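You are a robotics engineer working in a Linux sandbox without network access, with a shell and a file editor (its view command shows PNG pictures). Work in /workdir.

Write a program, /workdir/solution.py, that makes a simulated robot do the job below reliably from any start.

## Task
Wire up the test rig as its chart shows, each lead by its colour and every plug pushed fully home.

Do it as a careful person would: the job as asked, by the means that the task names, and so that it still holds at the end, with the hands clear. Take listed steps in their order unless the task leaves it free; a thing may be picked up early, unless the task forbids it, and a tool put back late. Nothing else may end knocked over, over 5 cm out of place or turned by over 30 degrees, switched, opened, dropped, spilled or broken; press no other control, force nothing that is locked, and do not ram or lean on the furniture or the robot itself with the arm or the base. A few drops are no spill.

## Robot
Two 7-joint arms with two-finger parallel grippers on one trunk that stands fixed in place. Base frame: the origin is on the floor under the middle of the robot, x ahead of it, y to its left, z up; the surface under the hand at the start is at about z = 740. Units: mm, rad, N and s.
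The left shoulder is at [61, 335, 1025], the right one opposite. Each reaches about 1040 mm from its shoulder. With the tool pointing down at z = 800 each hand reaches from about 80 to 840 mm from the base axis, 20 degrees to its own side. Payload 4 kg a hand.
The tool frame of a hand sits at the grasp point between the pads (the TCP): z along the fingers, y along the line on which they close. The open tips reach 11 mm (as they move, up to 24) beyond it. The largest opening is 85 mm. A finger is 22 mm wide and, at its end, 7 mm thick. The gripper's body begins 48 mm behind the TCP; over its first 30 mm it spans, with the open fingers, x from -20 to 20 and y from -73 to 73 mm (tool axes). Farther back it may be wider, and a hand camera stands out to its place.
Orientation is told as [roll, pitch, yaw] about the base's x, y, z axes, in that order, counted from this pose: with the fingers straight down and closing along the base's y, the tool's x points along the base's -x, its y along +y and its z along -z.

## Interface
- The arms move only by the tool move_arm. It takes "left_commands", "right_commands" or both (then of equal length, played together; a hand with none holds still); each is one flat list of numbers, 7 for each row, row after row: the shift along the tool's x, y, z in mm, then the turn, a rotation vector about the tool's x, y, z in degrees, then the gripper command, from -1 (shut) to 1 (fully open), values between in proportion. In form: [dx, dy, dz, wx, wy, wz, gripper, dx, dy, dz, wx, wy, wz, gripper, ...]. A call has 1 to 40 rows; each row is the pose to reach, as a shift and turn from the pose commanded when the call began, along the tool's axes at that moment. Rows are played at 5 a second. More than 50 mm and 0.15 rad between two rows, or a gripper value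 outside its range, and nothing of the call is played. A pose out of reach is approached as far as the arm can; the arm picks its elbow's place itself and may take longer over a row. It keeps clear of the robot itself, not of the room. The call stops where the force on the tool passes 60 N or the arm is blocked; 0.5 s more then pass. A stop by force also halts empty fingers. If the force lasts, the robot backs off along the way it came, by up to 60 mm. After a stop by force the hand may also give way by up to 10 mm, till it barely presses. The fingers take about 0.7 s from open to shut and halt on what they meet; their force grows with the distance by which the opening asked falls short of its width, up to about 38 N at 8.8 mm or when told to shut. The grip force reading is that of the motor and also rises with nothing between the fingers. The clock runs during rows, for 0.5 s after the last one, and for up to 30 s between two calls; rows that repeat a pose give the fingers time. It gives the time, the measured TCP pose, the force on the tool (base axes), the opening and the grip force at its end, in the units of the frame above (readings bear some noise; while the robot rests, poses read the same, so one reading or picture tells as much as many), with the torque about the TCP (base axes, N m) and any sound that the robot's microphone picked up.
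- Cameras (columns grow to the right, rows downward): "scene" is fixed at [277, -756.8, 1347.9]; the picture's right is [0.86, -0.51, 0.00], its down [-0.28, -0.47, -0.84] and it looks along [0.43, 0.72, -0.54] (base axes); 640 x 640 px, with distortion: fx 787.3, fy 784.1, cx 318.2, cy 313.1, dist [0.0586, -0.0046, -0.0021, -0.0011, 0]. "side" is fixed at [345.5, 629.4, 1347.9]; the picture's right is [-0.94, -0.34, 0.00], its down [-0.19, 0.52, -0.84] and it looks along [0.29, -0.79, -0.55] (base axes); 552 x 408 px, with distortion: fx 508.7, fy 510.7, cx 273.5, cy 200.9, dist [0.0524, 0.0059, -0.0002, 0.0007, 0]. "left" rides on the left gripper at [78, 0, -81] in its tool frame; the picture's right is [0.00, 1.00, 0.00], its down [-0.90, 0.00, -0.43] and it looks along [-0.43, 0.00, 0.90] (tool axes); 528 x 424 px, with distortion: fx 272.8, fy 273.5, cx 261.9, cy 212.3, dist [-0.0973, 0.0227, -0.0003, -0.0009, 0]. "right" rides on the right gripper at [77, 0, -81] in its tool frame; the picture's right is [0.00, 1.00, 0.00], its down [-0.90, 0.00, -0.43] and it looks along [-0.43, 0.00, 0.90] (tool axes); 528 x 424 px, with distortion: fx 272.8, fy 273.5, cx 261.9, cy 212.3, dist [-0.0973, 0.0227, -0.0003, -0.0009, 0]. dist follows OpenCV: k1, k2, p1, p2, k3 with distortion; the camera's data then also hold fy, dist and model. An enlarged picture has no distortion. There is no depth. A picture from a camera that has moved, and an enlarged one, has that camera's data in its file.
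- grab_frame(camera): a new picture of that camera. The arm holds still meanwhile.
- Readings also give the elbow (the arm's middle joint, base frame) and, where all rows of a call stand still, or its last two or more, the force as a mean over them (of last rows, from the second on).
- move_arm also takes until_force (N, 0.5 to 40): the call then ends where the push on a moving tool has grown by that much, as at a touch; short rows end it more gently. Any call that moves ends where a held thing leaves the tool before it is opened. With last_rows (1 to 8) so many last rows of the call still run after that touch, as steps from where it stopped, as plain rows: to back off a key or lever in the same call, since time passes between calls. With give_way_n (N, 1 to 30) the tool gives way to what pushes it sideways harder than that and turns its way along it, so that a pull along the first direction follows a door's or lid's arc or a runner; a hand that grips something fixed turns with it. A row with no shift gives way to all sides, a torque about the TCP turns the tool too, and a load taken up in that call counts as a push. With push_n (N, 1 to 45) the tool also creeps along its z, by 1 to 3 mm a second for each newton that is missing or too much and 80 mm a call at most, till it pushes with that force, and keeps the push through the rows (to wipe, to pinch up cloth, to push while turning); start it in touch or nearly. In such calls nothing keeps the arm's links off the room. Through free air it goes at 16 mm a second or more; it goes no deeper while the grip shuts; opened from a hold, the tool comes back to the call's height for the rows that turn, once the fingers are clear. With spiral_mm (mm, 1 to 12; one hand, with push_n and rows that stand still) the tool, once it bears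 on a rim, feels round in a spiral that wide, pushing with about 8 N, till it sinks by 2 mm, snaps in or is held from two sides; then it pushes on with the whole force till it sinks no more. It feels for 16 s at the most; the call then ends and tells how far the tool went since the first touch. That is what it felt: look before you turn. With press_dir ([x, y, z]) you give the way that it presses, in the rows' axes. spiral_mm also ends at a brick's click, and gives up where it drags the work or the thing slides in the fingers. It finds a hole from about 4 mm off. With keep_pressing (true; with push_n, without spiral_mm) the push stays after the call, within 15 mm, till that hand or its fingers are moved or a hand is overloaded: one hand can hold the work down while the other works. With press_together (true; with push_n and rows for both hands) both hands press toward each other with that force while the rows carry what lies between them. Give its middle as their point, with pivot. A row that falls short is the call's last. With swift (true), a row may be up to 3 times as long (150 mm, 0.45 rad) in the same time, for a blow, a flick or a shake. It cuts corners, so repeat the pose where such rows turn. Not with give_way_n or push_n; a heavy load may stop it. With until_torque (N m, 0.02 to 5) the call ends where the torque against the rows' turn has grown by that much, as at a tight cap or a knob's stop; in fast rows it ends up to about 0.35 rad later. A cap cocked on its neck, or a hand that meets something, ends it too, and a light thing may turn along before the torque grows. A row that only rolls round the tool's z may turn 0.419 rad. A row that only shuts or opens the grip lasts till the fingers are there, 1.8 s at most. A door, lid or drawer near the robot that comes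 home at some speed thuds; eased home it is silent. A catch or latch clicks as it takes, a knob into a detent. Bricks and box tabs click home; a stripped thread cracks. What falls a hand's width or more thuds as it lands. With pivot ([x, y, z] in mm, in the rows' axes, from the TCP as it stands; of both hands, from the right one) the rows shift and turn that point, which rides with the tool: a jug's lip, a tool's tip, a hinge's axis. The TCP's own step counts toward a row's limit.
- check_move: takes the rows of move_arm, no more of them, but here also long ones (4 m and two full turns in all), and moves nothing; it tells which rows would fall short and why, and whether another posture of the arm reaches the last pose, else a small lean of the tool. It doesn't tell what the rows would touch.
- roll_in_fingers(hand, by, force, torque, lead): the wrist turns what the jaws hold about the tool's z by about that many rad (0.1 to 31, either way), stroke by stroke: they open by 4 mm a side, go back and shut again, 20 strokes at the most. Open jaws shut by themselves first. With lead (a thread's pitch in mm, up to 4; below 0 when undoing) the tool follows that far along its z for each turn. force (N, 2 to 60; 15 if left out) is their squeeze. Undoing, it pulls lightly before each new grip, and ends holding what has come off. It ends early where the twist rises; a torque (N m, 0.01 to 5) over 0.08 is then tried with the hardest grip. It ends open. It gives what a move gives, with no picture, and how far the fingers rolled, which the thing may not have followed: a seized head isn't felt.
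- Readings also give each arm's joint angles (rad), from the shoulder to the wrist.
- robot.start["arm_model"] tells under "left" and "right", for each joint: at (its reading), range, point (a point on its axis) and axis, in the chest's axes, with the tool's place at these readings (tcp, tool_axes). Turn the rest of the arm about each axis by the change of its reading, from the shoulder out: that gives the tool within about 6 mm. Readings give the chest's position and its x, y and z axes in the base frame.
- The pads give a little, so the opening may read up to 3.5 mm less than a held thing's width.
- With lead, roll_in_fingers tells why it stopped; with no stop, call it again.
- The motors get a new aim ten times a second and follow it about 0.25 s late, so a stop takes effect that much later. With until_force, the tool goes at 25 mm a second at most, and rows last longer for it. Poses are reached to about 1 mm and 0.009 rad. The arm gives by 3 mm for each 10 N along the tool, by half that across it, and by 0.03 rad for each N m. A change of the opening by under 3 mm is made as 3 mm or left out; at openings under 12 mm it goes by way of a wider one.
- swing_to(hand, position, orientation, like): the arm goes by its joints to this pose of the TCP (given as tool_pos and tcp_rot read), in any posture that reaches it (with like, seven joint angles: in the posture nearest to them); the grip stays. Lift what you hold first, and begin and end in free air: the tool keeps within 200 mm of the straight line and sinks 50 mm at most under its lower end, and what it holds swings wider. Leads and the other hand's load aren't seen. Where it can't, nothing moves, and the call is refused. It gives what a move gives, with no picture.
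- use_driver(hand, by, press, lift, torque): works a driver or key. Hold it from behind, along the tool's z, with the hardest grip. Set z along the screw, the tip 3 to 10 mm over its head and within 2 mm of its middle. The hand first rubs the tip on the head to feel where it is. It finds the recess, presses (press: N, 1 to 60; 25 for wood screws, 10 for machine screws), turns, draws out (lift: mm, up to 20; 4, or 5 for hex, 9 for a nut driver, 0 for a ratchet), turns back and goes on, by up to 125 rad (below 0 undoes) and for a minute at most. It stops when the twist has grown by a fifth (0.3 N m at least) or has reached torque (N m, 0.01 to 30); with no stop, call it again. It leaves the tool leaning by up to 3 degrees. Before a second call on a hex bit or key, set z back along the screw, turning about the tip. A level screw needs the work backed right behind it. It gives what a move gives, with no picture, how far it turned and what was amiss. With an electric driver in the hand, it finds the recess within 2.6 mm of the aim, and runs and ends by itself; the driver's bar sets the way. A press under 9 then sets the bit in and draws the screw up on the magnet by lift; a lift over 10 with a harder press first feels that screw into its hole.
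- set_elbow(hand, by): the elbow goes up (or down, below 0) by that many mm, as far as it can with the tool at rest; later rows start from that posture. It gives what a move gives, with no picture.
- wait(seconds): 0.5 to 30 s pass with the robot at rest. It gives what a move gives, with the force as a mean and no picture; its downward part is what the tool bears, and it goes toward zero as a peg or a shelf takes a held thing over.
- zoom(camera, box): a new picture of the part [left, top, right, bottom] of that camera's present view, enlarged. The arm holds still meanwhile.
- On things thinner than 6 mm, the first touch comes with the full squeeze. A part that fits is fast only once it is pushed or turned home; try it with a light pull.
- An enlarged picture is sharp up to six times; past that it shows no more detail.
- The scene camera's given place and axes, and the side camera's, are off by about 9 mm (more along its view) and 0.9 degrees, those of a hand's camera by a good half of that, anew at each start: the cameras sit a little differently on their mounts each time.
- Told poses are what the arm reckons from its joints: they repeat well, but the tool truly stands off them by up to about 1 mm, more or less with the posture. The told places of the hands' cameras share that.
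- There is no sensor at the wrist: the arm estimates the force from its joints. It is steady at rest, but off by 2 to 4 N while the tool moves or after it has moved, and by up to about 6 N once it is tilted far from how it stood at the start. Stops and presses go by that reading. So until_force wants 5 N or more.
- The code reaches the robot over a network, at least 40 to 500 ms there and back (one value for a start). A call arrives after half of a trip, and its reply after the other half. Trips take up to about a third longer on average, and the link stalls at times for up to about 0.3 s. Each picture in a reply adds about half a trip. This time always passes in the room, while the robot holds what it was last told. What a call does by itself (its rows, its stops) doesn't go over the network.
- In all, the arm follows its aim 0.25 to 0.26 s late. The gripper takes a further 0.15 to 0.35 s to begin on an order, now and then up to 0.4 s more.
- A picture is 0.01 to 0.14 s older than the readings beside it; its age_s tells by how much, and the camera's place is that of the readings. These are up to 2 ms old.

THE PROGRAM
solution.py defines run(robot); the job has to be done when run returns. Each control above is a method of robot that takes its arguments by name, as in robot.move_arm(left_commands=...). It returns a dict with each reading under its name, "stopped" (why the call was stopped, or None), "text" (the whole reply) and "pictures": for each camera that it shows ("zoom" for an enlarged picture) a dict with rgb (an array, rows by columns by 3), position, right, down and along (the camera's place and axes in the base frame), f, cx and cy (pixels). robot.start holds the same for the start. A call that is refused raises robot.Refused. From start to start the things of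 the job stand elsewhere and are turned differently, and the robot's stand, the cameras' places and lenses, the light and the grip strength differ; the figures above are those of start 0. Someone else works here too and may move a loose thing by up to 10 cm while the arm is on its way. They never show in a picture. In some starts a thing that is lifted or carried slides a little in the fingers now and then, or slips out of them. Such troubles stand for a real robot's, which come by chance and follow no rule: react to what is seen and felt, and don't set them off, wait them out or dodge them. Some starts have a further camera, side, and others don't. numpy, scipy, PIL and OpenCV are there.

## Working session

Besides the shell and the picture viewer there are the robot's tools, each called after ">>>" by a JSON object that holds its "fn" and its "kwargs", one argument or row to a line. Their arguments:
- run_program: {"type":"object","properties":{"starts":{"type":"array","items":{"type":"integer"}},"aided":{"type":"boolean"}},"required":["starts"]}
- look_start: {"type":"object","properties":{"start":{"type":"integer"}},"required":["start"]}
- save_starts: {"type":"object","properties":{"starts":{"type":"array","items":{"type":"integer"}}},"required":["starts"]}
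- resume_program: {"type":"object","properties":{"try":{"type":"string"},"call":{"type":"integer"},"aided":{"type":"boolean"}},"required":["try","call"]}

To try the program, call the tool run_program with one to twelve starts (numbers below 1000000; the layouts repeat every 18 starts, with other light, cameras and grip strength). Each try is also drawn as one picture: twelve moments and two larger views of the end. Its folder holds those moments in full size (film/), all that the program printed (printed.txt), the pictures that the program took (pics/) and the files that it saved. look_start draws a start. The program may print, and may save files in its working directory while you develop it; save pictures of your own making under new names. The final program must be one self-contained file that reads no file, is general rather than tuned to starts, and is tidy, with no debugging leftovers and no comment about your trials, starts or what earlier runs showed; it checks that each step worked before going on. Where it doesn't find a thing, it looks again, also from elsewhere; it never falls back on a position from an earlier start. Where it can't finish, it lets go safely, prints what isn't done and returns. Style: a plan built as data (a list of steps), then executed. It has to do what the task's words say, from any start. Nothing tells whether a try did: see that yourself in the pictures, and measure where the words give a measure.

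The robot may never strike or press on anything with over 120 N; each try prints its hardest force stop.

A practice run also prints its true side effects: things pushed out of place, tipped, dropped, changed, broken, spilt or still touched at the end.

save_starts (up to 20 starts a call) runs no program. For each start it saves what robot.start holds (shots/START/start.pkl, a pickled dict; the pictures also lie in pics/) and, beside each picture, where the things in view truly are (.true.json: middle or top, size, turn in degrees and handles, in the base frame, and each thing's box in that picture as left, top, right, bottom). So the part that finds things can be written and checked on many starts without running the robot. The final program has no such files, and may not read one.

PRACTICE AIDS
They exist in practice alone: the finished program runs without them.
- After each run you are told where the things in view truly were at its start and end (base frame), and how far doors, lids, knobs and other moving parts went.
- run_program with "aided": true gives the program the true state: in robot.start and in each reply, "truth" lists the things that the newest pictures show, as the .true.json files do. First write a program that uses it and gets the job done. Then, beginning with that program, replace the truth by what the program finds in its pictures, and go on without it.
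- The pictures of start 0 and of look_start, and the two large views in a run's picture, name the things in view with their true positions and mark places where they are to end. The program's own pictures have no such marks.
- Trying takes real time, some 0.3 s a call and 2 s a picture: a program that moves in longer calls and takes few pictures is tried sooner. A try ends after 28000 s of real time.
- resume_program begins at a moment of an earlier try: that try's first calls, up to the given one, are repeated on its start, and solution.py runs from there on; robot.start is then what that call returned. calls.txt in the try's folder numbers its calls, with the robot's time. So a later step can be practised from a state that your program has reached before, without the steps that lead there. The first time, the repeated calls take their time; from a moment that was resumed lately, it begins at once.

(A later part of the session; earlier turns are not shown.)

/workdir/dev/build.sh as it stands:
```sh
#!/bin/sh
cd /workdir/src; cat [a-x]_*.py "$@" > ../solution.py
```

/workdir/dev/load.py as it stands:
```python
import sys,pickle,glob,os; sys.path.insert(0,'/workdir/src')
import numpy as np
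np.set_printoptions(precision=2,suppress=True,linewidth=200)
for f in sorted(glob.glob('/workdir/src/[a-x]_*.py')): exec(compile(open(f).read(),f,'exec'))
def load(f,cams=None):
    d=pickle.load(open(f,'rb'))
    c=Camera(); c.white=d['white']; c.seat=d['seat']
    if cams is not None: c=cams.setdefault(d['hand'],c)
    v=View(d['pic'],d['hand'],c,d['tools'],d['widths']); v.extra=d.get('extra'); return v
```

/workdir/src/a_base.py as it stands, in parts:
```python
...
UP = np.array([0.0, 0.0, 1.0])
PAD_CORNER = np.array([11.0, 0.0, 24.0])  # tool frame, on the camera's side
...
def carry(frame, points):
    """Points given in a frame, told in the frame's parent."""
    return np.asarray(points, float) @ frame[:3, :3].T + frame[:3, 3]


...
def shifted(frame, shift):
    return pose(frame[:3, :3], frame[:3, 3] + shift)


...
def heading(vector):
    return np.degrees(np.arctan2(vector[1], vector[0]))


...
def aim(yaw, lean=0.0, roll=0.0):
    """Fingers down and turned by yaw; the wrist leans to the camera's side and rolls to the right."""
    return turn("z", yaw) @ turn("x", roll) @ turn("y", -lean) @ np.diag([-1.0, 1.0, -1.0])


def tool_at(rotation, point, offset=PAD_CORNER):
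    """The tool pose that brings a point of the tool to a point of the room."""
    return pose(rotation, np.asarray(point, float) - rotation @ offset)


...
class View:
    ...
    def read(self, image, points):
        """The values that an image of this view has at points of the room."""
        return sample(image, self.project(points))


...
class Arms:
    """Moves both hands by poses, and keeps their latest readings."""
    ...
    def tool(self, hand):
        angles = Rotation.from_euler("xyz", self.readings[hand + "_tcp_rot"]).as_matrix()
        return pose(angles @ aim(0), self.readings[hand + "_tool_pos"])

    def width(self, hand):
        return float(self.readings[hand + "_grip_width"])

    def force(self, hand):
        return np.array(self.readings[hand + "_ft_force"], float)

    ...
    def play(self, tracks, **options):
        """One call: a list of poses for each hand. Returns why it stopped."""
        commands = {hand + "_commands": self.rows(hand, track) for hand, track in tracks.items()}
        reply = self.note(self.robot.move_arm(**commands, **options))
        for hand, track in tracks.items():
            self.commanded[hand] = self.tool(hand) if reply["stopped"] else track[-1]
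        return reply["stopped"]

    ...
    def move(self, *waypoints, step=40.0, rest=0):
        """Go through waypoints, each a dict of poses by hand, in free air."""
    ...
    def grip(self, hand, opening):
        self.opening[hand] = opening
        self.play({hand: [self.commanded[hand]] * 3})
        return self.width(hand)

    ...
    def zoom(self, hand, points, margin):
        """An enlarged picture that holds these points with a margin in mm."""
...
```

View /workdir/runs/018_start8/film.png

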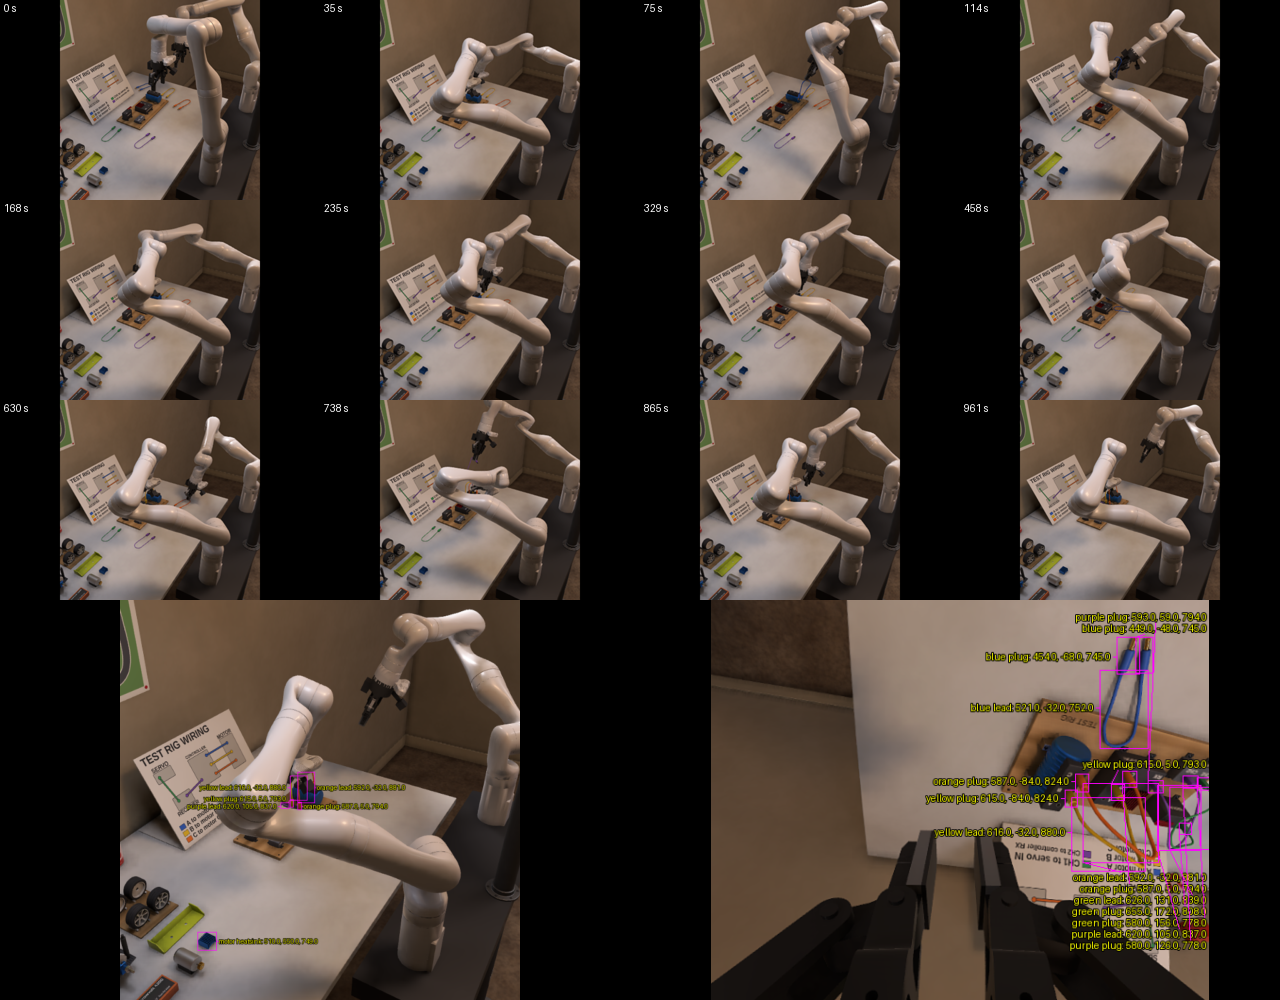

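```bash
cd /workdir; ls runs/; ls runs/018_start6 | head -5; grep -n "setback" runs/018_start*/printed.txt | cut -c1-150 | grep -v "blue lead is not in sight" | head -80; cat dev/t_l3.py; cat dev/mp.py
```

```text
002_start0
003_start0
004_start0
005_start0
006_start0
007_start0
008_start0
009_start1
009_start12
009_start13
009_start14
009_start16
009_start7
010_start0
010_start14
011_start0
012_start0
012_start14
013_start0
013_start1
013_start14
013_start2
013_start3
013_start4
014_start1
014_start12
014_start13
014_start14
014_start16
014_start2
014_start3
014_start4
014_start5
014_start6
014_start7
014_start8
015_start0
016_start0
016_start1
016_start12
016_start13
016_start14
016_start16
016_start2
016_start3
016_start5
016_start7
017_start7
018_start10
018_start11
018_start15
018_start17
018_start4
018_start6
018_start8
018_start9
001__surveyrig_left.pkl
002__surveyrig_right.pkl
003__surveyrig_left.pkl
004__surveyrig_right.pkl
005__surveyrig_left.pkl
runs/018_start10/printed.txt:39:setback: FAULT blue right
runs/018_start10/printed.txt:120:setback: FAULT orange right
runs/018_start10/printed.txt:127:setback: the orange lead is not in sight
runs/018_start10/printed.txt:212:setback: FAULT purple left
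runs/018_start10/printed.txt:277:setback: FAULT green right
runs/018_start10/printed.txt:292:setback: the fingers did not get the green plug
runs/018_start11/printed.txt:81:setback: FAULT yellow right
runs/018_start11/printed.txt:161:setback: stopped in row 3 (left hand): the held thing left the tool; the commanded pose is now the measured one
runs/018_start11/printed.txt:185:setback: the fingers did not get the purple plug
runs/018_start11/printed.txt:211:setback: FAULT purple right
runs/018_start11/printed.txt:271:setback: FAULT green left
runs/018_start15/printed.txt:87:setback: FAULT yellow right
runs/018_start15/printed.txt:169:setback: FAULT purple left
runs/018_start15/printed.txt:177:setback: the purple lead is not in sight
runs/018_start15/printed.txt:187:setback: stopped in row 3 (left hand): the held thing left the tool; the commanded pose is now the measured one
runs/018_start15/printed.txt:285:setback: FAULT green left
runs/018_start17/printed.txt:74:setback: FAULT yellow left
runs/018_start17/printed.txt:182:setback: FAULT purple right
runs/018_start17/printed.txt:190:setback: no purple plug hangs in sight
runs/018_start17/printed.txt:197:setback: no purple plug hangs in sight
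runs/018_start17/printed.txt:260:setback: FAULT green left
runs/018_start4/printed.txt:28:setback: FAULT blue left
runs/018_start4/printed.txt:136:setback: FAULT orange right
runs/018_start4/printed.txt:189:setback: FAULT purple left
runs/018_start4/printed.txt:235:setback: FAULT green left
runs/018_start4/printed.txt:243:setback: the green lead is not in sight
runs/018_start4/printed.txt:255:setback: no green plug hangs in sight
runs/018_start4/printed.txt:269:setback: the green plug hangs where it can't be taken
runs/018_start4/printed.txt:298:setback: a green plug has slipped from the fingers
runs/018_start6/printed.txt:35:setback: FAULT blue right
runs/018_start6/printed.txt:125:setback: FAULT orange left
runs/018_start6/printed.txt:165:setback: FAULT purple left
runs/018_start6/printed.txt:244:setback: FAULT green right
runs/018_start6/printed.txt:249:setback: stopped in row 9 (right hand): the arm was blocked (hand on something outside); the commanded pose is now the
runs/018_start6/printed.txt:254:setback: the right hand fell short of its aim
runs/018_start6/printed.txt:259:setback: the left hand fell short of its aim
runs/018_start6/printed.txt:268:setback: the green lead lies where it can't be gripped
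runs/018_start6/printed.txt:273:setback: the green lead lies where it can't be gripped
runs/018_start6/printed.txt:278:setback: the green lead lies where it can't be gripped
runs/018_start6/printed.txt:283:setback: the green lead lies where it can't be gripped
runs/018_start6/printed.txt:288:setback: the green lead lies where it can't be gripped
runs/018_start6/printed.txt:293:setback: the green lead lies where it can't be gripped
runs/018_start6/printed.txt:298:setback: the green lead lies where it can't be gripped
runs/018_start6/printed.txt:303:setback: the green lead lies where it can't be gripped
runs/018_start6/printed.txt:308:setback: the green lead lies where it can't be gripped
runs/018_start8/printed.txt:22:setback: FAULT blue right
runs/018_start8/printed.txt:47:setback: no blue plug hangs in sight
runs/018_start8/printed.txt:53:setback: the blue plug hangs where it can't be taken
runs/018_start8/printed.txt:59:setback: the blue plug hangs where it can't be taken
runs/018_start8/printed.txt:171:setback: FAULT orange right
runs/018_start8/printed.txt:222:setback: FAULT purple left
runs/018_start8/printed.txt:278:setback: FAULT green right
runs/018_start9/printed.txt:74:setback: FAULT yellow left
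runs/018_start9/printed.txt:79:setback: the left hand fell short of its aim
runs/018_start9/printed.txt:84:setback: the left hand fell short of its aim
runs/018_start9/printed.txt:89:setback: the left hand fell short of its aim
runs/018_start9/printed.txt:99:setback: the fingers met something over the yellow cord
runs/018_start9/printed.txt:134:setback: the yellow plug can't be made out over motor B
runs/018_start9/printed.txt:141:setback: the yellow plug sits badly in the right hand
runs/018_start9/printed.txt:251:setback: FAULT purple right
runs/018_start9/printed.txt:256:setback: stopped in row 8 (left hand): the held thing left the tool; the commanded pose is now the measured one
runs/018_start9/printed.txt:265:setback: the purple lead is not in sight
runs/018_start9/printed.txt:269:setback: the purple lead is not in sight
runs/018_start9/printed.txt:273:setback: the purple lead is not in sight
runs/018_start9/printed.txt:277:setback: the purple lead is not in sight
runs/018_start9/printed.txt:281:setback: the purple lead is not in sight
runs/018_start9/printed.txt:285:setback: the purple lead is not in sight
runs/018_start9/printed.txt:289:setback: the purple lead is not in sight
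runs/018_start9/printed.txt:293:setback: the purple lead is not in sight
runs/018_start9/printed.txt:298:setback: the purple lead is not in sight
runs/018_start9/printed.txt:302:setback: the purple lead is not in sight
runs/018_start9/printed.txt:306:setback: the purple lead is not in sight
runs/018_start9/printed.txt:336:setback: FAULT green left
from load import *
import time
for pat in ('014_start13/*orange_pickup*','014_start7/*yellow_pickup*','014_start2/*purple_pickup*','014_start7/*green_pickup*'):
  fs=sorted(glob.glob('/workdir/runs/'+pat))
  for f in (fs[0],fs[2]):
    v=load(f); e=v.extra; fr=v.frame; c=v.eye+fr[:3,:3]@np.r_[(v.size/2-v.centre)/v.focal,1]*250
    T=TableMap([v],e['rig'],e['chart'],c[:2],(220,220)); line=T.trace(e['colour'])
    t=time.time(); room=Room(e['rig'],e['chart'],[('motor A','controller A')]); g=cord_grips(line,np.vstack([T.points(o) for o in COLOURS if o!=e['colour']]),room)
    print(f[14:],len(line),on_board(e['rig'],line).sum(),[(round(c),h[0],round(heading(-t[:3,0])),o) for c,h,t,o in g[:5]],'%.2f'%(time.time()-t),end=' ')
    t=time.time(); l3=true_line(line,v.eye,[load(fs[1])],e['colour']); print(l3[::25,2].round(),'%.2f'%(time.time()-t))
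t=time.time(); n=len([x for s in range(7) for x in plug_grips('left',FLAT,pose(upright(20,UP+[.2,.1,0]),HUB),-17,49)]); print(n,time.time()-t)
import sys,pickle,cv2,numpy as np,os
cols=int(sys.argv[1]); sz=int(sys.argv[2]); ims=[]
for f in sys.argv[3:]:
    im=pickle.load(open(f,'rb'))['pic']['rgb'][:,:,::-1] if f.endswith('pkl') else cv2.imread(f)
    im=cv2.resize(im,(sz,int(sz*424/528)),interpolation=cv2.INTER_AREA); im=(255*(im/255.)**.8).astype(np.uint8)
    cv2.putText(im,os.path.basename(f)[:-4],(4,14),0,0.45,(0,255,0),1); ims.append(im)
while len(ims)%cols: ims.append(ims[0]*0)
cv2.imwrite('/workdir/tmp/m.png',np.vstack([np.hstack(ims[i:i+cols]) for i in range(0,len(ims),cols)]))
```

```bash
cd /workdir; sed -n 240,270p runs/018_start6/printed.txt | cut -c1-330; echo; sed -n 246,266p runs/018_start9/printed.txt | cut -c1-330; echo;  sed -n 74,100p runs/018_start9/printed.txt | cut -c1-300; python3 dev/mp.py 4 400 runs/018_start8/028* runs/018_start8/030* $(ls runs/018_start10/*orange_pickup* | sed -n 3,4p) $(ls runs/018_start15/*purple_pickup* | sed -n 3,4p) $(ls runs/018_start4/*green_pickup* | sed -n 3,4p) $(ls runs/018_start6/*green_pickup* | sed -n 3,6p)
```

```text
    held left corner [0.6 0.2 7. ] lean 57.3 agree ['50/68', '41/67'] err [0.4 0.1 1.4]
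    held right corner [1.3 0.7 6.2] lean 54.2 agree ['38/63', '66/89'] err [ 0.5 -0.6  1. ]
    margins [((0.5, 4), 1247), ((0.49, 4), 1192)]
[529 s c381 p90] plug_in green ['right'] w 11.2 11.2
setback: FAULT green right
[541 s c386 p91] take_stock  [] w 11.2 1.9
    grip right 26.0 -> 25.9 corner [631.1 156.5 819.2]
      ! c389 ['heard: thud', 'stopped in row 9 (right hand): the arm was blocked (hand on something outside); the commanded pose is now the measured one']
    MOVE stopped in row 9 (right hand): the arm was blocked (hand on something outside); the commanded pose is now the measured one _fmove 1827 [('right', array([ -35.5, -265.3,   35.6]), 434, array([ 0. ,  1.1, -1.7,  1.8,  1.7,  1.6,  1.5]))]
setback: stopped in row 9 (right hand): the arm was blocked (hand on something outside); the commanded pose is now the measured one
[547 s c389 p91] take_stock  [] w 0.0 25.9
    margins [((0.3, 4), 1033), ((0.35, 6), 1094)]
[547 s c389 p91] lay_down green [] w 0.0 25.9
    MOVE the right hand fell short of its aim _fmove 1827 [('right', array([ 0.1, -6. ,  2.2]), 552, array([-0.5,  1. , -1.8,  1.4,  1. ,  1.8,  2.1]))]
setback: the right hand fell short of its aim
[550 s c391 p91] take_stock  [] w 0.0 25.9
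    margins [((0.34, 4), 1035), ((0.29, 6), 1271)]
[550 s c391 p91] lay_down green [] w 0.0 25.9
    MOVE the left hand fell short of its aim _fmove 1827 [('left', array([4.8, 6.5, 0.1]), 548, array([ 0.2,  0.8, -1.1,  1.5,  1. ,  1.3,  1.7]))]
setback: the left hand fell short of its aim
[561 s c396 p92] take_stock  [] w 0.0 25.9
    margins [((0.34, 4), 1035), ((0.29, 6), 1224)]
[561 s c396 p92] lay_down green [] w 0.0 25.9
    elbow left 1321.9 -> 1233.1 [ 0.1  0.3 -0.5] [ 0.2  1.1 -1.6  1.5  1.3  1.6  1.5]
    grip left 26.0 -> 25.9 corner [474.4  69.7 760.2]
    margins [((0.41, 6), 1214), ((0.3, 6), 1227)]
[576 s c404 p93] pick_up green [] w 25.9 25.9
    line 276 z [756. 756. 758. 762. 769. 779. 786. 790. 790. 790.] grips []
setback: the green lead lies where it can't be gripped
[592 s c414 p98] take_stock  [] w 22.7 22.7
    margins [((0.64, 6), 1289), ((0.36, 6), 1198)]

    held right corner [1.6 1.6 5.5] lean 53.8 agree ['34/58', '68/86'] err [1.  0.9 1.3]
    margins [((0.5, 4), 1231), ((0.49, 4), 1312)]
[500 s c376 p96] plug_in purple ['right'] w 11.2 11.2
    elbow right 1312.0 -> 1267.0 [0.2 0.1 0.1] [-0.6  1.  -1.7  2.   1.7  0.9  2.1]
    elbow right 1231.2 -> 1169.9 [ 0.  -0.5 -0.2] [ 0.2  1.2 -1.4  1.8  2.1  1.7  1.2]
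setback: FAULT purple right
[513 s c383 p97] take_stock  [] w 11.2 1.7
    grip right 26.0 -> 26.5 corner [645.7  11.4 834.7]
      ! c386 ['stopped in row 8 (left hand): the held thing left the tool; the commanded pose is now the measured one']
    MOVE stopped in row 8 (left hand): the held thing left the tool; the commanded pose is now the measured one _fmove 1827 [('right', array([-18.8, -55.9,  11.6]), 434, array([-0.6,  1.1, -2. ,  1.9,  1.5,  1.6,  1.8]))]
setback: stopped in row 8 (left hand): the held thing left the tool; the commanded pose is now the measured one
[518 s c386 p97] take_stock  [] w 0.0 26.5
    margins [((0.25, 4), 1061), ((0.31, 6), 1118)]
[518 s c386 p97] lay_down purple [] w 0.0 26.5
      ! c387 ['heard: thud, thud']
    elbow left 1292.2 -> 1231.8 [ 0.  -0.1 -0.3] [ 0.2  1.1 -1.6  1.5  1.3  1.6  1.5]
    grip left 26.0 -> 25.8 corner [476.8  70.4 759.9]
    margins [((0.3, 4), 1062), ((0.27, 6), 1217)]
[534 s c394 p98] pick_up purple [] w 25.8 26.5
setback: the purple lead is not in sight
[546 s c405 p105] take_stock  [] w 22.8 23.5

setback: FAULT yellow left
[153 s c113 p31] take_stock  [] w 3.1 26.5
    margins [((0.58, 4), 1176), ((0.21, 4), 1138)]
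[153 s c113 p31] lay_down yellow [] w 3.1 26.5
    MOVE the left hand fell short of its aim _fmove 1827 [('left', array([ -3.5,  -1. , -10.7]), 435, array([-0.1,  1.2, -1.3,  1.9,  1.5,  1.2,  1.3]))]
setback: the left hand fell short of its aim
[166 s c119 p32] take_stock  [] w 3.1 26.5
    margins [((0.52, 6), 1176), ((0.28, 6), 1222)]
[167 s c120 p32] lay_down yellow [] w 3.1 26.5
    MOVE the left hand fell short of its aim _fmove 1827 [('left', array([-3.6, -4.5, -9.3]), 487, array([ 0.1,  1.1, -1.2,  1.7,  1.4,  1.2,  1.4]))]
setback: the left hand fell short of its aim
[180 s c126 p33] take_stock  [] w 3.1 26.5
    margins [((0.52, 6), 1208), ((0.3, 6), 1226)]
[181 s c127 p33] lay_down yellow [] w 3.1 26.5
    MOVE the left hand fell short of its aim _fmove 1827 [('left', array([ -1.7,  -0.2, -11.7]), 511, array([ 0.2,  1.1, -1.2,  1.6,  1.4,  1.2,  1.3]))]
setback: the left hand fell short of its aim
[194 s c133 p34] take_stock  [] w 3.1 26.5
    margins [((0.49, 6), 1205), ((0.31, 6), 1226)]
[195 s c134 p34] lay_down yellow [] w 3.1 26.5
    grip left 26.0 -> 26.5 corner [469.7 -47.2 784.8]
    margins [((0.73, 6), 1209), ((0.5, 6), 1226)]
[198 s c136 p34] pick_up yellow [] w 26.5 26.5
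    line 296 z [744. 747. 748. 751. 755. 759. 757. 752. 748. 747.] grips [(15, 'r', -42, 9), (21, 'r', -29, 15), (24, 'l', -42, 9)]
    cord shift [ 0.5 -0.5  0. ] at [587.5 -46.  756.1]
      ! c148 ["stopped in row 8 (right hand): the force on the tool changed by as much as was asked; the commanded pose now lies on the row's line, as far along as the tool got"]
setback: the fingers met something over the yellow cord
[218 s c148 p39] take_stock  [] w 23.1 23.1
```

View /workdir/tmp/m.png

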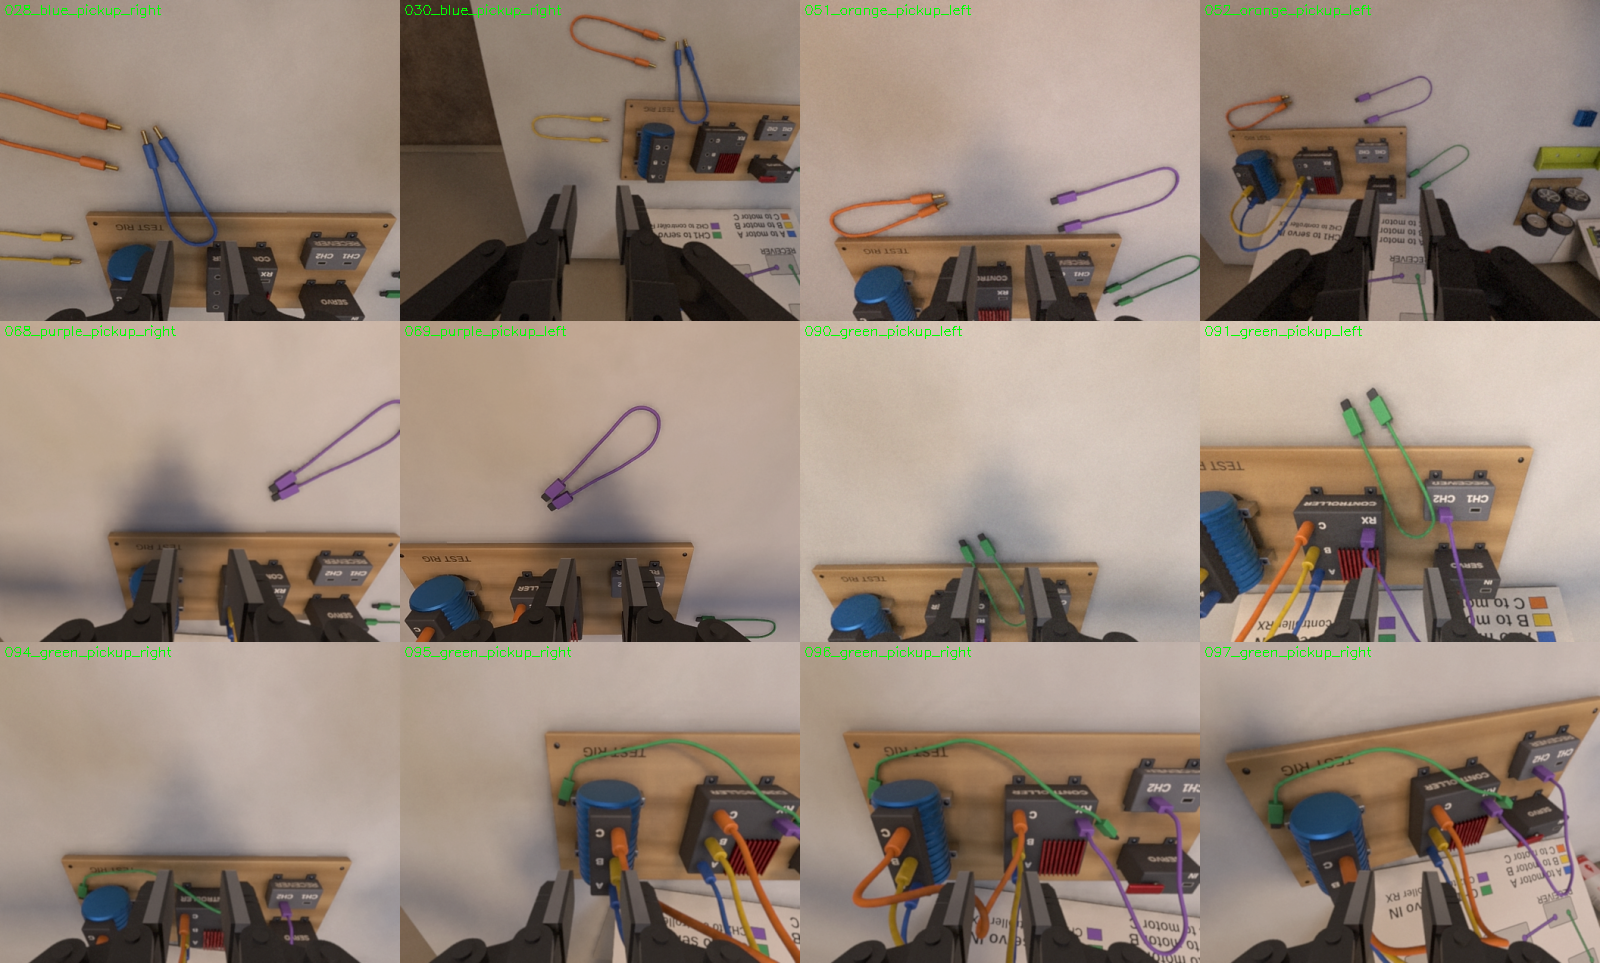

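```bash
cd /workdir; for r in 014_start4 016_start16 014_start16 013_start4 016_start1 014_start1 016_start13 014_start13 018_start4 018_start11; do echo "#### $r"; grep -n -B3 -A4 "left the tool\|slipped" runs/$r/printed.txt | grep -v "margins\|elbow\|ring " | cut -c1-210 | head -14; done
```

```text
#### 014_start4
27-    grip right 0 -> 10.0 corner [508.6 -28.1 970.4]
29-[63 s c45 p19] measure_plugs blue [] w 10.4 10.0
30:      ! c46 ['stopped in row 4 (left hand): the held thing left the tool; the commanded pose is now the measured one']
31:    MOVE stopped in row 4 (left hand): the held thing left the tool; the commanded pose is now the measured one measure_plugs 1292 [('left', array([-1.6, -0.5, -0.5]), 386, array([-0.5,  0.4, -1.1,  2. ,  0.
32:setback: stopped in row 4 (left hand): the held thing left the tool; the commanded pose is now the measured one
33-[64 s c46 p19] take_stock  [] w 0.0 10.0
34-    grip left 26.0 -> 26.0 corner [ 542.2   54.2 1024.1]
36-[68 s c48 p19] take_second blue [] w 26.0 10.0
--
580-                                                                                                                                                      
581-
582-SETBACKS
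583:  64s measureplugs: stopped in row 4 (left hand): the held thing left the tool; the commanded pose is now the 
584-  359s takesecond: the left hand fell short of its aim
#### 016_start16
222-    held right corner [-1.2  1.3  6.3] lean 53.2 agree ['27/64', '56/84'] err [ 1.3 -1.3  0.9]
224-[456 s c339 p84] plug_in green ['right'] w 11.2 10.8
225:      ! c342 ['heard: thud', 'stopped in row 3 (left hand): the held thing left the tool; the commanded pose is now the measured one']
226:    MOVE stopped in row 3 (left hand): the held thing left the tool; the commanded pose is now the measured one bring_over 1448 [('right', array([ 4.6, -0.4,  0.5]), 558, array([ 0.6,  1.3, -1.1,  1.4,  2.1
227:setback: stopped in row 3 (left hand): the held thing left the tool; the commanded pose is now the measured one
228-[463 s c342 p85] take_stock  [] w 0.0 10.8
229-    grip left 26.0 -> 25.9 corner [537.2 290.5 847.1]
231-[468 s c345 p85] take_second green [] w 25.9 10.8
--
363-
364-SETBACKS
365-  5
366:  463s pluginR: stopped in row 3 (left hand): the held thing left the tool; the commanded pose is now the 
367-  472s takesecond: the left hand fell short of its aim
#### 014_start16
77-      ! c120 ['right hand out of reach, approached as far as the arm can: row 1']
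79-[165 s c120 p38] measure_plugs yellow [] w 10.4 10.1
80:      ! c121 ['stopped in row 3 (left hand): the held thing left the tool; the commanded pose is now the measured one']
81:    MOVE stopped in row 3 (left hand): the held thing left the tool; the commanded pose is now the measured one measure_plugs 1292 [('left', array([-0.1, -0.8, -0.3]), 376, array([-0.6,  0.4, -1.2,  2.1,  1.
82:setback: stopped in row 3 (left hand): the held thing left the tool; the commanded pose is now the measured one
83-[167 s c121 p38] take_stock  [] w 0.0 10.1
84-    grip left 26.0 -> 25.9 corner [ 538.3   56.2 1024.7]
86-[170 s c123 p38] take_second yellow [] w 25.9 10.1
--
504-
505-SETBACKS
506-  164s pluginR: the left hand fell short of its aim
507:  167s measureplugs: stopped in row 3 (left hand): the held thing left the tool; the commanded pose is now the 
508-  173s takesecond: the right hand fell short of its aim
#### 013_start4
#### 016_start1
156-    cord shift [0. 1. 0.] at [510.7 190.9 742. ]
157-      ! c257 ["stopped in row 10 (left hand): the force on the tool changed by as much as was asked; the commanded pose now lies on the row's line, as far along as the tool got"]
158-    grip left 0 -> 0.0 corner [504.3 203.6 741.6]
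159:      ! c259 ['stopped in row 3 (left hand): the held thing left the tool; the commanded pose is now the measured one']
160:    MOVE stopped in row 3 (left hand): the held thing left the tool; the commanded pose is now the measured one pick_up 1280 [('left', array([ 23.3, -44.8, 193.7]), 507, array([-0.1,  1.2, -1.4,  2. ,  1.7,
161:setback: stopped in row 3 (left hand): the held thing left the tool; the commanded pose is now the measured one
162-[278 s c259 p62] take_stock  [] w 0.0 23.6
164-[279 s c260 p62] lay_down purple [] w 0.0 23.6
165-    grip left 26.0 -> 26.0 corner [521.7  36.6 760.1]
--
221-    grip left 0 -> 0.0 corner [704.5 328.1 740.3]
223-[403 s c356 p85] take_first green [] w 0.0 23.6
224:      ! c357 ['heard: thud', 'stopped in row 8 (left hand): the held thing left the tool; the commanded pose is now the measured one']
225:    MOVE stopped in row 8 (left hand): the held thing left the tool; the commanded pose is now the measured one take_first 1355 [('left', array([-0.3,  0.6, -0.2]), 594, array([-0.2,  1.2, -2.2,  1.2,  1.3,
#### 014_start1
#### 016_start13
#### 014_start13
#### 018_start4
295-    grip left 0 -> 10.8 corner [554.6   5.9 910. ]
297-[745 s c515 p141] measure_plugs green [] w 10.8 10.8
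298:setback: a green plug has slipped from the fingers
299-[748 s c518 p143] take_stock  [] w 2.0 10.8
300-    grip left 26.0 -> 26.0 corner [ 554.7   54.2 1001.8]
302-[754 s c521 p143] take_second green [] w 26.0 10.8
--
353-  583s pickup: the green lead is not in sight
354-  617s takefirst: no green plug hangs in sight
355-  668s takefirst: the green plug hangs where it can't be taken
356:  748s measureplugs: a green plug has slipped from the fingers
357-HOME [2, 2, 2, 2, 2] lag [0.8 1.3 3.8]
#### 018_start11
156-    cord shift [0. 0. 0.] at [574.3 217.1 742. ]
157-      ! c255 ["stopped in row 10 (left hand): the force on the tool changed by as much as was asked; the commanded pose now lies on the row's line, as far along as the tool got"]
158-    grip left 0 -> 0.0 corner [563.4 228.1 740.2]
159:      ! c259 ['heard: thud, thud', 'stopped in row 3 (left hand): the held thing left the tool; the commanded pose is now the measured one']
160:    MOVE stopped in row 3 (left hand): the held thing left the tool; the commanded pose is now the measured one _fmove 1827 [('left', array([-10.4, -26.7,  51.5]), 582, array([-0.2,  0.9, -1.6,  1.4,  1.4, 
161:setback: stopped in row 3 (left hand): the held thing left the tool; the commanded pose is now the measured one
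162-[320 s c259 p59] take_stock  [] w 0.0 23.5
164-[320 s c259 p59] lay_down purple [] w 0.0 23.5
165-    grip left 26.0 -> 25.9 corner [525.3  70.6 760.3]
--
334-SETBACKS
335-  5
336-  161s measureplugs: FAULT yellow right
337:  320s pickup: stopped in row 3 (left hand): the held thing left the tool; the comman
```

```bash
cd /workdir; cat > dev/st_pinch.py <<'E'
import re,glob,sys
rows=[]
for f in sorted(glob.glob('/workdir/runs/%s/*.txt'%sys.argv[1])):
    if not f.endswith(('printed.txt','log.txt')): continue
    t=open(f).read()
    for m in re.finditer(r'pick_up (purple|green)(.*?)(?=\n\[\d+ s)(\n[^\n]*)(.*?)(?=\n\[\d+ s)',t,re.S):
        g=re.search(r'grip (\w+) 0 -> ([\d.]+) corner \[(.*?)\]',m.group(2))
        if g: rows.append((float(g.group(2)),float(g.group(3).split()[2]),f.split('/')[3],m.group(1),g.group(1),'LOST' if 'left the tool' in m.group(2)+(m.group(4) if 'take_first' in m.group(3) else '') else '', re.search(r'w ([\d. ]+)',m.group(3)).group(1), re.search(r'grips \[(.*?\))',m.group(2)).group(1)))
for r in sorted(rows): print(*r)
E
python3 dev/st_pinch.py '01[678]*'
```

```text
0.0 739.8 018_start15 purple left LOST 0.0 23.6 (18, 'r', -60, 3)
0.0 739.9 018_start10 purple left  0.0 23.6 (0, 'l', 21, 2)
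0.0 740.2 018_start11 purple left LOST 0.0 23.5 (0, 'l', 39, 2)
0.0 740.3 016_start1 green left LOST 0.0 23.6 (0, 'l', 17, 2)
0.0 740.6 016_start7 green left  0.0 23.5 (0, 'l', 11, 2)
0.0 740.9 018_start11 purple left  0.0 23.5 (6, 'l', 50, 9)
0.0 741.6 016_start1 purple left LOST 0.0 23.6 (0, 'l', 28, 2)
0.0 748.4 018_start4 green left  0.0 24.0 (13, 'l', -33, 5)
0.0 752.1 016_start16 green right  22.7 0.0 (25, 'l', -43, 16)
0.3 739.7 018_start11 green left  0.0 23.5 (0, 'l', -30, 2)
0.3 739.8 018_start11 green left  0.0 23.5 (0, 'l', 10, 2)
0.3 740.3 016_start0 purple left  0.0 24.0 (0, 'l', 36, 2)
0.3 740.4 016_start0 green left  0.0 24.0 (0, 'l', -16, 2)
0.4 738.8 018_start15 green left  0.0 23.6 (0, 'l', -5, 2)
0.4 739.2 018_start15 purple left  0.0 23.6 (0, 'l', -13, 3)
0.7 739.9 018_start17 purple left  0.7 23.8 (5, 'l', 16, 2)
0.7 740.0 018_start17 green left  0.4 24.1 (0, 'l', -2, 2)
0.7 740.4 016_start14 green left  0.7 23.9 (0, 'l', -36, 2)
0.8 739.9 016_start5 green left  0.8 23.9 (16, 'l', 65, 7)
0.9 739.6 016_start1 green right  22.9 0.9 (0, 'r', 44, 10)
0.9 739.8 016_start1 purple left  0.3 23.6 (0, 'l', 29, 2)
0.9 740.5 016_start7 purple left  0.3 23.5 (0, 'l', 34, 2)
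1.1 739.4 018_start10 green left  0.8 23.6 (0, 'l', 37, 2)
1.1 739.9 016_start16 green left  0.7 23.8 (0, 'l', -2, 2)
1.1 739.9 016_start16 purple left  0.7 24.1 (0, 'l', 32, 2)
1.1 740.5 016_start2 purple left  1.1 24.1 (0, 'l', -37, 2)
1.2 739.2 016_start12 green left  1.2 24.0 (0, 'l', -3, 2)
1.2 739.3 018_start15 purple left  0.8 23.6 (3, 'l', -42, 0)
1.2 739.6 016_start12 purple left  1.2 24.0 (5, 'l', 9, 2)
1.2 739.9 016_start14 purple left  0.7 23.9 (0, 'l', 34, 2)
1.2 740.3 018_start4 purple left  0.8 24.4 (0, 'l', 17, 2)
1.2 740.5 018_start4 green left  0.8 24.0 (18, 'l', -43, 17)
1.2 740.5 018_start8 purple left  1.2 23.9 (5, 'l', -11, 2)
1.3 740.1 018_start6 purple left  0.0 24.0 (0, 'l', 9, 2)
1.4 740.4 018_start9 purple left  1.4 23.5 (0, 'l', 31, 2)
1.4 740.5 016_start2 green left  1.4 24.1 (0, 'l', 2, 2)
1.5 739.9 016_start3 green left  1.1 23.9 (0, 'l', 19, 2)
1.5 739.9 016_start5 purple left  0.8 23.9 (18, 'l', 53, 20)
1.5 740.5 016_start13 green left  1.5 23.9 (0, 'l', -30, 2)
1.5 741.3 016_start13 purple left  1.5 23.9 (0, 'l', 26, 2)
1.6 739.6 018_start11 purple right  23.5 1.1 (3, 'r', -8, 10)
1.6 740.0 018_start6 green left  1.3 24.0 (0, 'l', 11, 2)
1.6 740.3 018_start8 green left  1.6 23.9 (0, 'l', -2, 2)
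1.6 740.5 018_start4 green left  1.2 24.0 (0, 'l', -1, 2)
1.6 740.5 018_start8 green right  23.2 1.6 (6, 'r', 45, 8)
1.6 768.3 018_start6 purple left  1.6 24.0 (30, 'l', -39, 15)
1.7 740.6 018_start9 green left  1.4 23.5 (0, 'l', 13, 2)
1.9 742.7 018_start11 purple left  1.6 23.2 (12, 'l', 67, 4)
2.0 755.5 018_start4 green left  2.0 24.0 (26, 'l', 30, 16)
2.1 739.9 016_start3 purple left  1.5 23.9 (0, 'l', 7, 2)
```

```bash
cd /workdir; sed -n 255,262p runs/016_start1/calls.txt | cut -c1-260; sed -n 353,360p runs/016_start1/calls.txt | cut -c1-200; cat src/z_mech.py | head -30
```

```text
255 251.8 s move_arm
256 252.8 s move_arm
257 253.5 s move_arm
258 254.3 s move_arm
259 255.1 s move_arm
260 255.9 s move_arm
261 256.6 s move_arm
262 257.4 s move_arm
353 369.5 s move_arm
354 370.9 s move_arm
355 371.0 s zoom
356 371.1 s zoom
357 372.3 s move_arm
358 372.4 s zoom
359 372.5 s zoom
360 373.6 s move_arm
LEAN = 40
def run(robot):
    a = Arms(robot); N = [0]
    def snap(tag, h, pts, margin, colour, **kw):
        v = a.zoom(h, pts, margin); N[0] += 1
        return keep('%03d_%s_%s_%s' % (N[0], colour, tag, h), v, dict(truth=tplugs(a, colour), colour=colour, rig=rig, **kw))
    def go(tag, *w, **kw):
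        try: a.move(*w, **kw)
        except Trouble as e: print('  TROUBLE', tag, e, notes(a), {h: round(a.lag(h), 1) for h in HANDS}, [(h, w[-1][h][:3, 3] - a.tool(h)[:3, 3]) for h in w[-1]])
    home = {h: pose(aim(0, 5), [520, SIDE[h] * 190, 1040]) for h in HANDS}
    for h in HANDS:
        if not a.in_posture(h): a.swing(h, shifted(home[h], [-60, SIDE[h] * 60, 0])); print('swung', h, a.readings[h + '_joint angles'], a.readings['time_s'])
    go('home', home, step=45, rest=1)
    views = [keep('w_' + h, a.look(h)) for h in HANDS]
    truth = a.readings['truth']
    rig = find_board(views); yaw = heading(rig[:3, 0])
    group = {'right': list(SOCKETS)[:7], 'left': list(SOCKETS)[3:]}
    spot = {'right': [0, -95, 10], 'left': [0, 165, 0]}
    vs = []
    for k, (turns, lean, far) in enumerate((((30, 25), 8, 250), ((-25, -30), 8, 250), ((-35, 35), 38, 230), ((0, 0), 38, 250))):
        go('survey', {h: tool_seeing(aim(yaw + t, lean), carry(rig, spot[h]), far) for h, t in zip(HANDS, turns)}, step=45, rest=1)
        for h in HANDS: vs.append(keep('s%d_%s' % (k, h), a.zoom(h, carry(rig, [SOCKETS[n] for n in group[h]]), 22)))
    rig = fit_rig(vs, rig)
    go('chart', {h: pose(aim(0, 46), carry(rig, [-80, 20 + SIDE[h] * 140, 240])) for h in HANDS}, step=45, rest=1)
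    cs = [keep('c_' + h, a.look(h)) for h in HANDS]
    chart = find_chart(cs, rig); wiring = read_chart(cs, chart)
    tm = TableMap(views + cs, rig, chart, (640, -30), (340, 520))
    hub = np.array([max(470, rig[0, 3] - 170), rig[1, 3] + 20, 890])
    def grip_pose(plug, yaw, flat):
        return tool_at(aim(yaw, LEAN), plug + turn('z', yaw) @ [-2, 0, 6.5 if flat else 8])
```

```bash
cd /workdir; awk '$2>268 && $2<281' runs/016_start1/calls.txt | cut -c1-100; awk '$2>392 && $2<405' runs/016_start1/calls.txt | cut -c1-100
cat > src/z_pinch.py <<'E'
def run(robot):
    a = Arms(robot); h = 'left'; a.opening[h] = 24.0; T = a.tool(h); a.commanded[h] = T
    print('corner', carry(T, PAD_CORNER), a.width(h))
    for op in (1.0, 0.5, 0.0, 1.5):
        a.grip(h, op); w = a.width(h); f = a.readings[h + '_gripper_force']
        s = a.play({h: [shifted(T, UP * z) for z in (5, 12, 20, 20, 20)]})
        print(op, 'width', w, 'force', f, 'lifted', a.width(h), a.readings[h + '_gripper_force'], s)
        a.play({h: [shifted(T, UP * z) for z in (12, 5, 0, 0)]}); a.grip(h, 24)
    a.play({h: [shifted(T, UP * z) for z in (12, 25, 40)]})
    for op in (1.0, 0.5, 0.0, 1.5):
        a.grip(h, op); print('empty', op, a.width(h), a.readings[h + '_gripper_force']); a.grip(h, 24)
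E
dev/build.sh z_pinch.py
```

```text
271 268.4 s move_arm
272 268.5 s zoom
273 268.7 s check_move
274 271.7 s move_arm
275 271.8 s zoom
276 272.9 s move_arm
277 275.6 s move_arm
278 277.1 s move_arm
279 278.0 s move_arm
280 279.2 s move_arm
281 280.8 s move_arm
282 280.9 s grab_frame
377 393.1 s move_arm
378 393.1 s zoom
379 394.2 s move_arm
380 396.8 s move_arm
381 398.4 s move_arm
382 400.9 s move_arm
383 402.6 s move_arm
384 404.4 s move_arm
```

```bash
cd /workdir; sed -i 's/T = a.tool(h); a.commanded\[h\] = T/T = shifted(a.tool(h), -2.5 * UP); a.play({h: [T] * 2})/' src/z_pinch.py; dev/build.sh z_pinch.py
```

```text
(no output)
```

>>> {"fn": "resume_program", "kwargs": {
  "try": "016_start1",
  "call": 277,
  "aided": true
}}

```text
start 1: the program ran to its end; ended at 320 s after 26 calls; force stops 0; side effects: none; picture: runs/019_start1/film.png
truly, at the start (base frame, mm): blue lead middle [829.0, -321.0, 743.0]; blue plug middle [787.0, -255.0, 745.0], turned 17.0 degrees; blue plug middle [827.0, -243.0, 745.0], turned 17.0 degrees; yellow lead middle [716.0, -294.0, 743.0]; yellow plug middle [689.0, -220.0, 745.0], turned 5.0 degrees; yellow plug middle [731.0, -217.0, 745.0], turned 5.0 degrees; orange lead middle [598.0, -225.0, 743.0]; orange plug middle [572.0, -151.0, 745.0], turned 4.0 degrees; orange plug middle [614.0, -148.0, 745.0], turned 4.0 degrees; green lead middle [720.0, 282.0, 742.0]; green plug middle [723.0, 208.0, 743.0], turned 20.0 degrees; green plug middle [763.0, 222.0, 743.0], turned 20.0 degrees; purple lead middle [526.0, 162.0, 742.0]; purple plug middle [535.0, 89.0, 743.0], turned 23.0 degrees; purple plug middle [574.0, 105.0, 743.0], turned 23.0 degrees
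truly, at the end (base frame, mm): blue lead middle [744.0, -81.0, 880.0]; blue plug middle [743.0, -134.0, 824.0], turned 20.0 degrees; blue plug middle [743.0, -45.0, 793.0], turned 59.0 degrees; yellow lead middle [718.0, -82.0, 880.0]; yellow plug middle [715.0, -134.0, 823.0], turned 16.0 degrees; yellow plug middle [715.0, -45.0, 794.0], turned 56.0 degrees; orange lead middle [688.0, -81.0, 880.0]; orange plug middle [687.0, -133.0, 824.0], turned 9.0 degrees; orange plug middle [687.0, -45.0, 793.0], turned 60.0 degrees; green lead middle [720.0, 282.0, 742.0]; green plug middle [723.0, 208.0, 743.0], turned 20.0 degrees; green plug middle [763.0, 222.0, 743.0], turned 20.0 degrees; purple lead middle [537.0, 170.0, 742.0]; purple plug middle [561.0, 95.0, 743.0], turned 31.0 degrees; purple plug middle [598.0, 132.0, 743.0], turned 35.0 degrees; motor heatsink middle [610.0, 500.0, 749.0], turned -90.0 degrees
corner [504.38395894 203.7136338  737.33590865] 23.9
1.0 width 0.3 force 44.9 lifted 0.0 40.2 None
0.5 width 0.0 force 39.8 lifted 0.0 40.3 None
0.0 width 0.0 force 42.4 lifted 0.0 43.0 None
1.5 width 0.0 force 43.1 lifted 0.0 43.3 None
empty 1.0 0.0 43.1
empty 0.5 0.0 42.9
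empty 0.0 0.0 42.1
empty 1.5 0.0 41.7
```

```bash
cd /workdir; cat > src/z_pinch.py <<'E'
def run(robot):
    a = Arms(robot); h = 'left'; a.opening[h] = 24.0; T = shifted(a.tool(h), -1.5 * UP); a.play({h: [T] * 2})
    print('corner', carry(a.tool(h), PAD_CORNER), a.width(h))
    for op in (2.3, 2.0):
        a.grip(h, op); w = a.width(h); f = a.readings[h + '_gripper_force']
        s = a.play({h: [shifted(T, UP * z) for z in (5, 12, 20, 20, 20)]})
        print(op, 'width', w, 'force', f, 'lifted', a.width(h), a.readings[h + '_gripper_force'], s)
        if op == 2.3: v = a.zoom(h, carry(a.tool(h), PAD_CORNER), 20); cv2.imwrite('z.png', v.rgb[:, :, ::-1])
        a.play({h: [shifted(T, UP * z) for z in (12, 5, 0, 0)]}); a.grip(h, 24)
    a.play({h: [shifted(T, UP * z) for z in (12, 25, 40)]})
    for op in (1.7, 2.0, 2.3, 2.6, 3.0):
        a.grip(h, op); print('empty', op, a.width(h), a.readings[h + '_gripper_force']); a.grip(h, 24)
E
dev/build.sh z_pinch.py
```

```text
(no output)
```

>>> {"fn": "resume_program", "kwargs": {
  "try": "016_start1",
  "call": 277
}}

```text
start 1: the program ran to its end; ended at 307 s after 21 calls; force stops 0; side effects: none; picture: runs/020_start1/film.png
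truly, at the start (base frame, mm): blue lead middle [829.0, -321.0, 743.0]; blue plug middle [787.0, -255.0, 745.0], turned 17.0 degrees; blue plug middle [827.0, -243.0, 745.0], turned 17.0 degrees; yellow lead middle [716.0, -294.0, 743.0]; yellow plug middle [689.0, -220.0, 745.0], turned 5.0 degrees; yellow plug middle [731.0, -217.0, 745.0], turned 5.0 degrees; orange lead middle [598.0, -225.0, 743.0]; orange plug middle [572.0, -151.0, 745.0], turned 4.0 degrees; orange plug middle [614.0, -148.0, 745.0], turned 4.0 degrees; green lead middle [720.0, 282.0, 742.0]; green plug middle [723.0, 208.0, 743.0], turned 20.0 degrees; green plug middle [763.0, 222.0, 743.0], turned 20.0 degrees; purple lead middle [526.0, 162.0, 742.0]; purple plug middle [535.0, 89.0, 743.0], turned 23.0 degrees; purple plug middle [574.0, 105.0, 743.0], turned 23.0 degrees
truly, at the end (base frame, mm): blue lead middle [744.0, -81.0, 880.0]; blue plug middle [743.0, -134.0, 824.0], turned 20.0 degrees; blue plug middle [743.0, -45.0, 793.0], turned 59.0 degrees; yellow lead middle [718.0, -82.0, 880.0]; yellow plug middle [715.0, -134.0, 823.0], turned 16.0 degrees; yellow plug middle [715.0, -45.0, 794.0], turned 56.0 degrees; orange lead middle [688.0, -81.0, 880.0]; orange plug middle [687.0, -133.0, 824.0], turned 9.0 degrees; orange plug middle [687.0, -45.0, 793.0], turned 60.0 degrees; green lead middle [720.0, 282.0, 742.0]; green plug middle [723.0, 208.0, 743.0], turned 20.0 degrees; green plug middle [763.0, 222.0, 743.0], turned 20.0 degrees; purple lead middle [527.0, 161.0, 742.0]; purple plug middle [536.0, 87.0, 743.0], turned 23.0 degrees; purple plug middle [574.0, 104.0, 743.0], turned 22.0 degrees; motor heatsink middle [610.0, 500.0, 749.0], turned -90.0 degrees
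corner [504.40604198 203.628616   739.73858909] 23.9
2.3 width 2.5 force 3.4 lifted 2.5 2.5 None
2.0 width 2.8 force 1.7 lifted 2.5 0.6 None
empty 1.7 1.2 0.0
empty 2.0 2.8 0.1
empty 2.3 1.2 0.1
empty 2.6 2.8 0.0
empty 3.0 3.1 0.1
```

```bash
cd /workdir; cat > src/z_pinch.py <<'E'
def run(robot):
    a = Arms(robot); h = 'left'; a.opening[h] = 24.0; T0 = a.tool(h); c = carry(T0, PAD_CORNER); yaw = heading(-T0[:3, 0])
    for lean in (8, 15, 3, 30):
        T = tool_at(aim(yaw, lean), c - 1.5 * UP)
        a.move({h: shifted(a.commanded[h], 12 * UP)}, {h: shifted(T, 12 * UP)}, rest=1); a.play({h: [shifted(T, UP * z) for z in (6, 2, 0, 0)]})
        print('corner', carry(a.tool(h), PAD_CORNER), a.force(h))
        a.grip(h, 0); w = a.width(h); f = a.readings[h + '_gripper_force']; F = a.force(h)
        s = a.play({h: [shifted(T, UP * z) for z in (5, 12, 20, 20, 20)]})
        print(lean, 'width', w, 'force', f, F, 'lifted', a.width(h), a.readings[h + '_gripper_force'], s)
        v = a.zoom(h, carry(a.tool(h), PAD_CORNER), 20); cv2.imwrite('z%d.png' % lean, v.rgb[:, :, ::-1])
        a.play({h: [shifted(T, UP * z) for z in (12, 5, 2, 2)]}); a.grip(h, 24)
E
dev/build.sh z_pinch.py
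```

```text
(no output)
```

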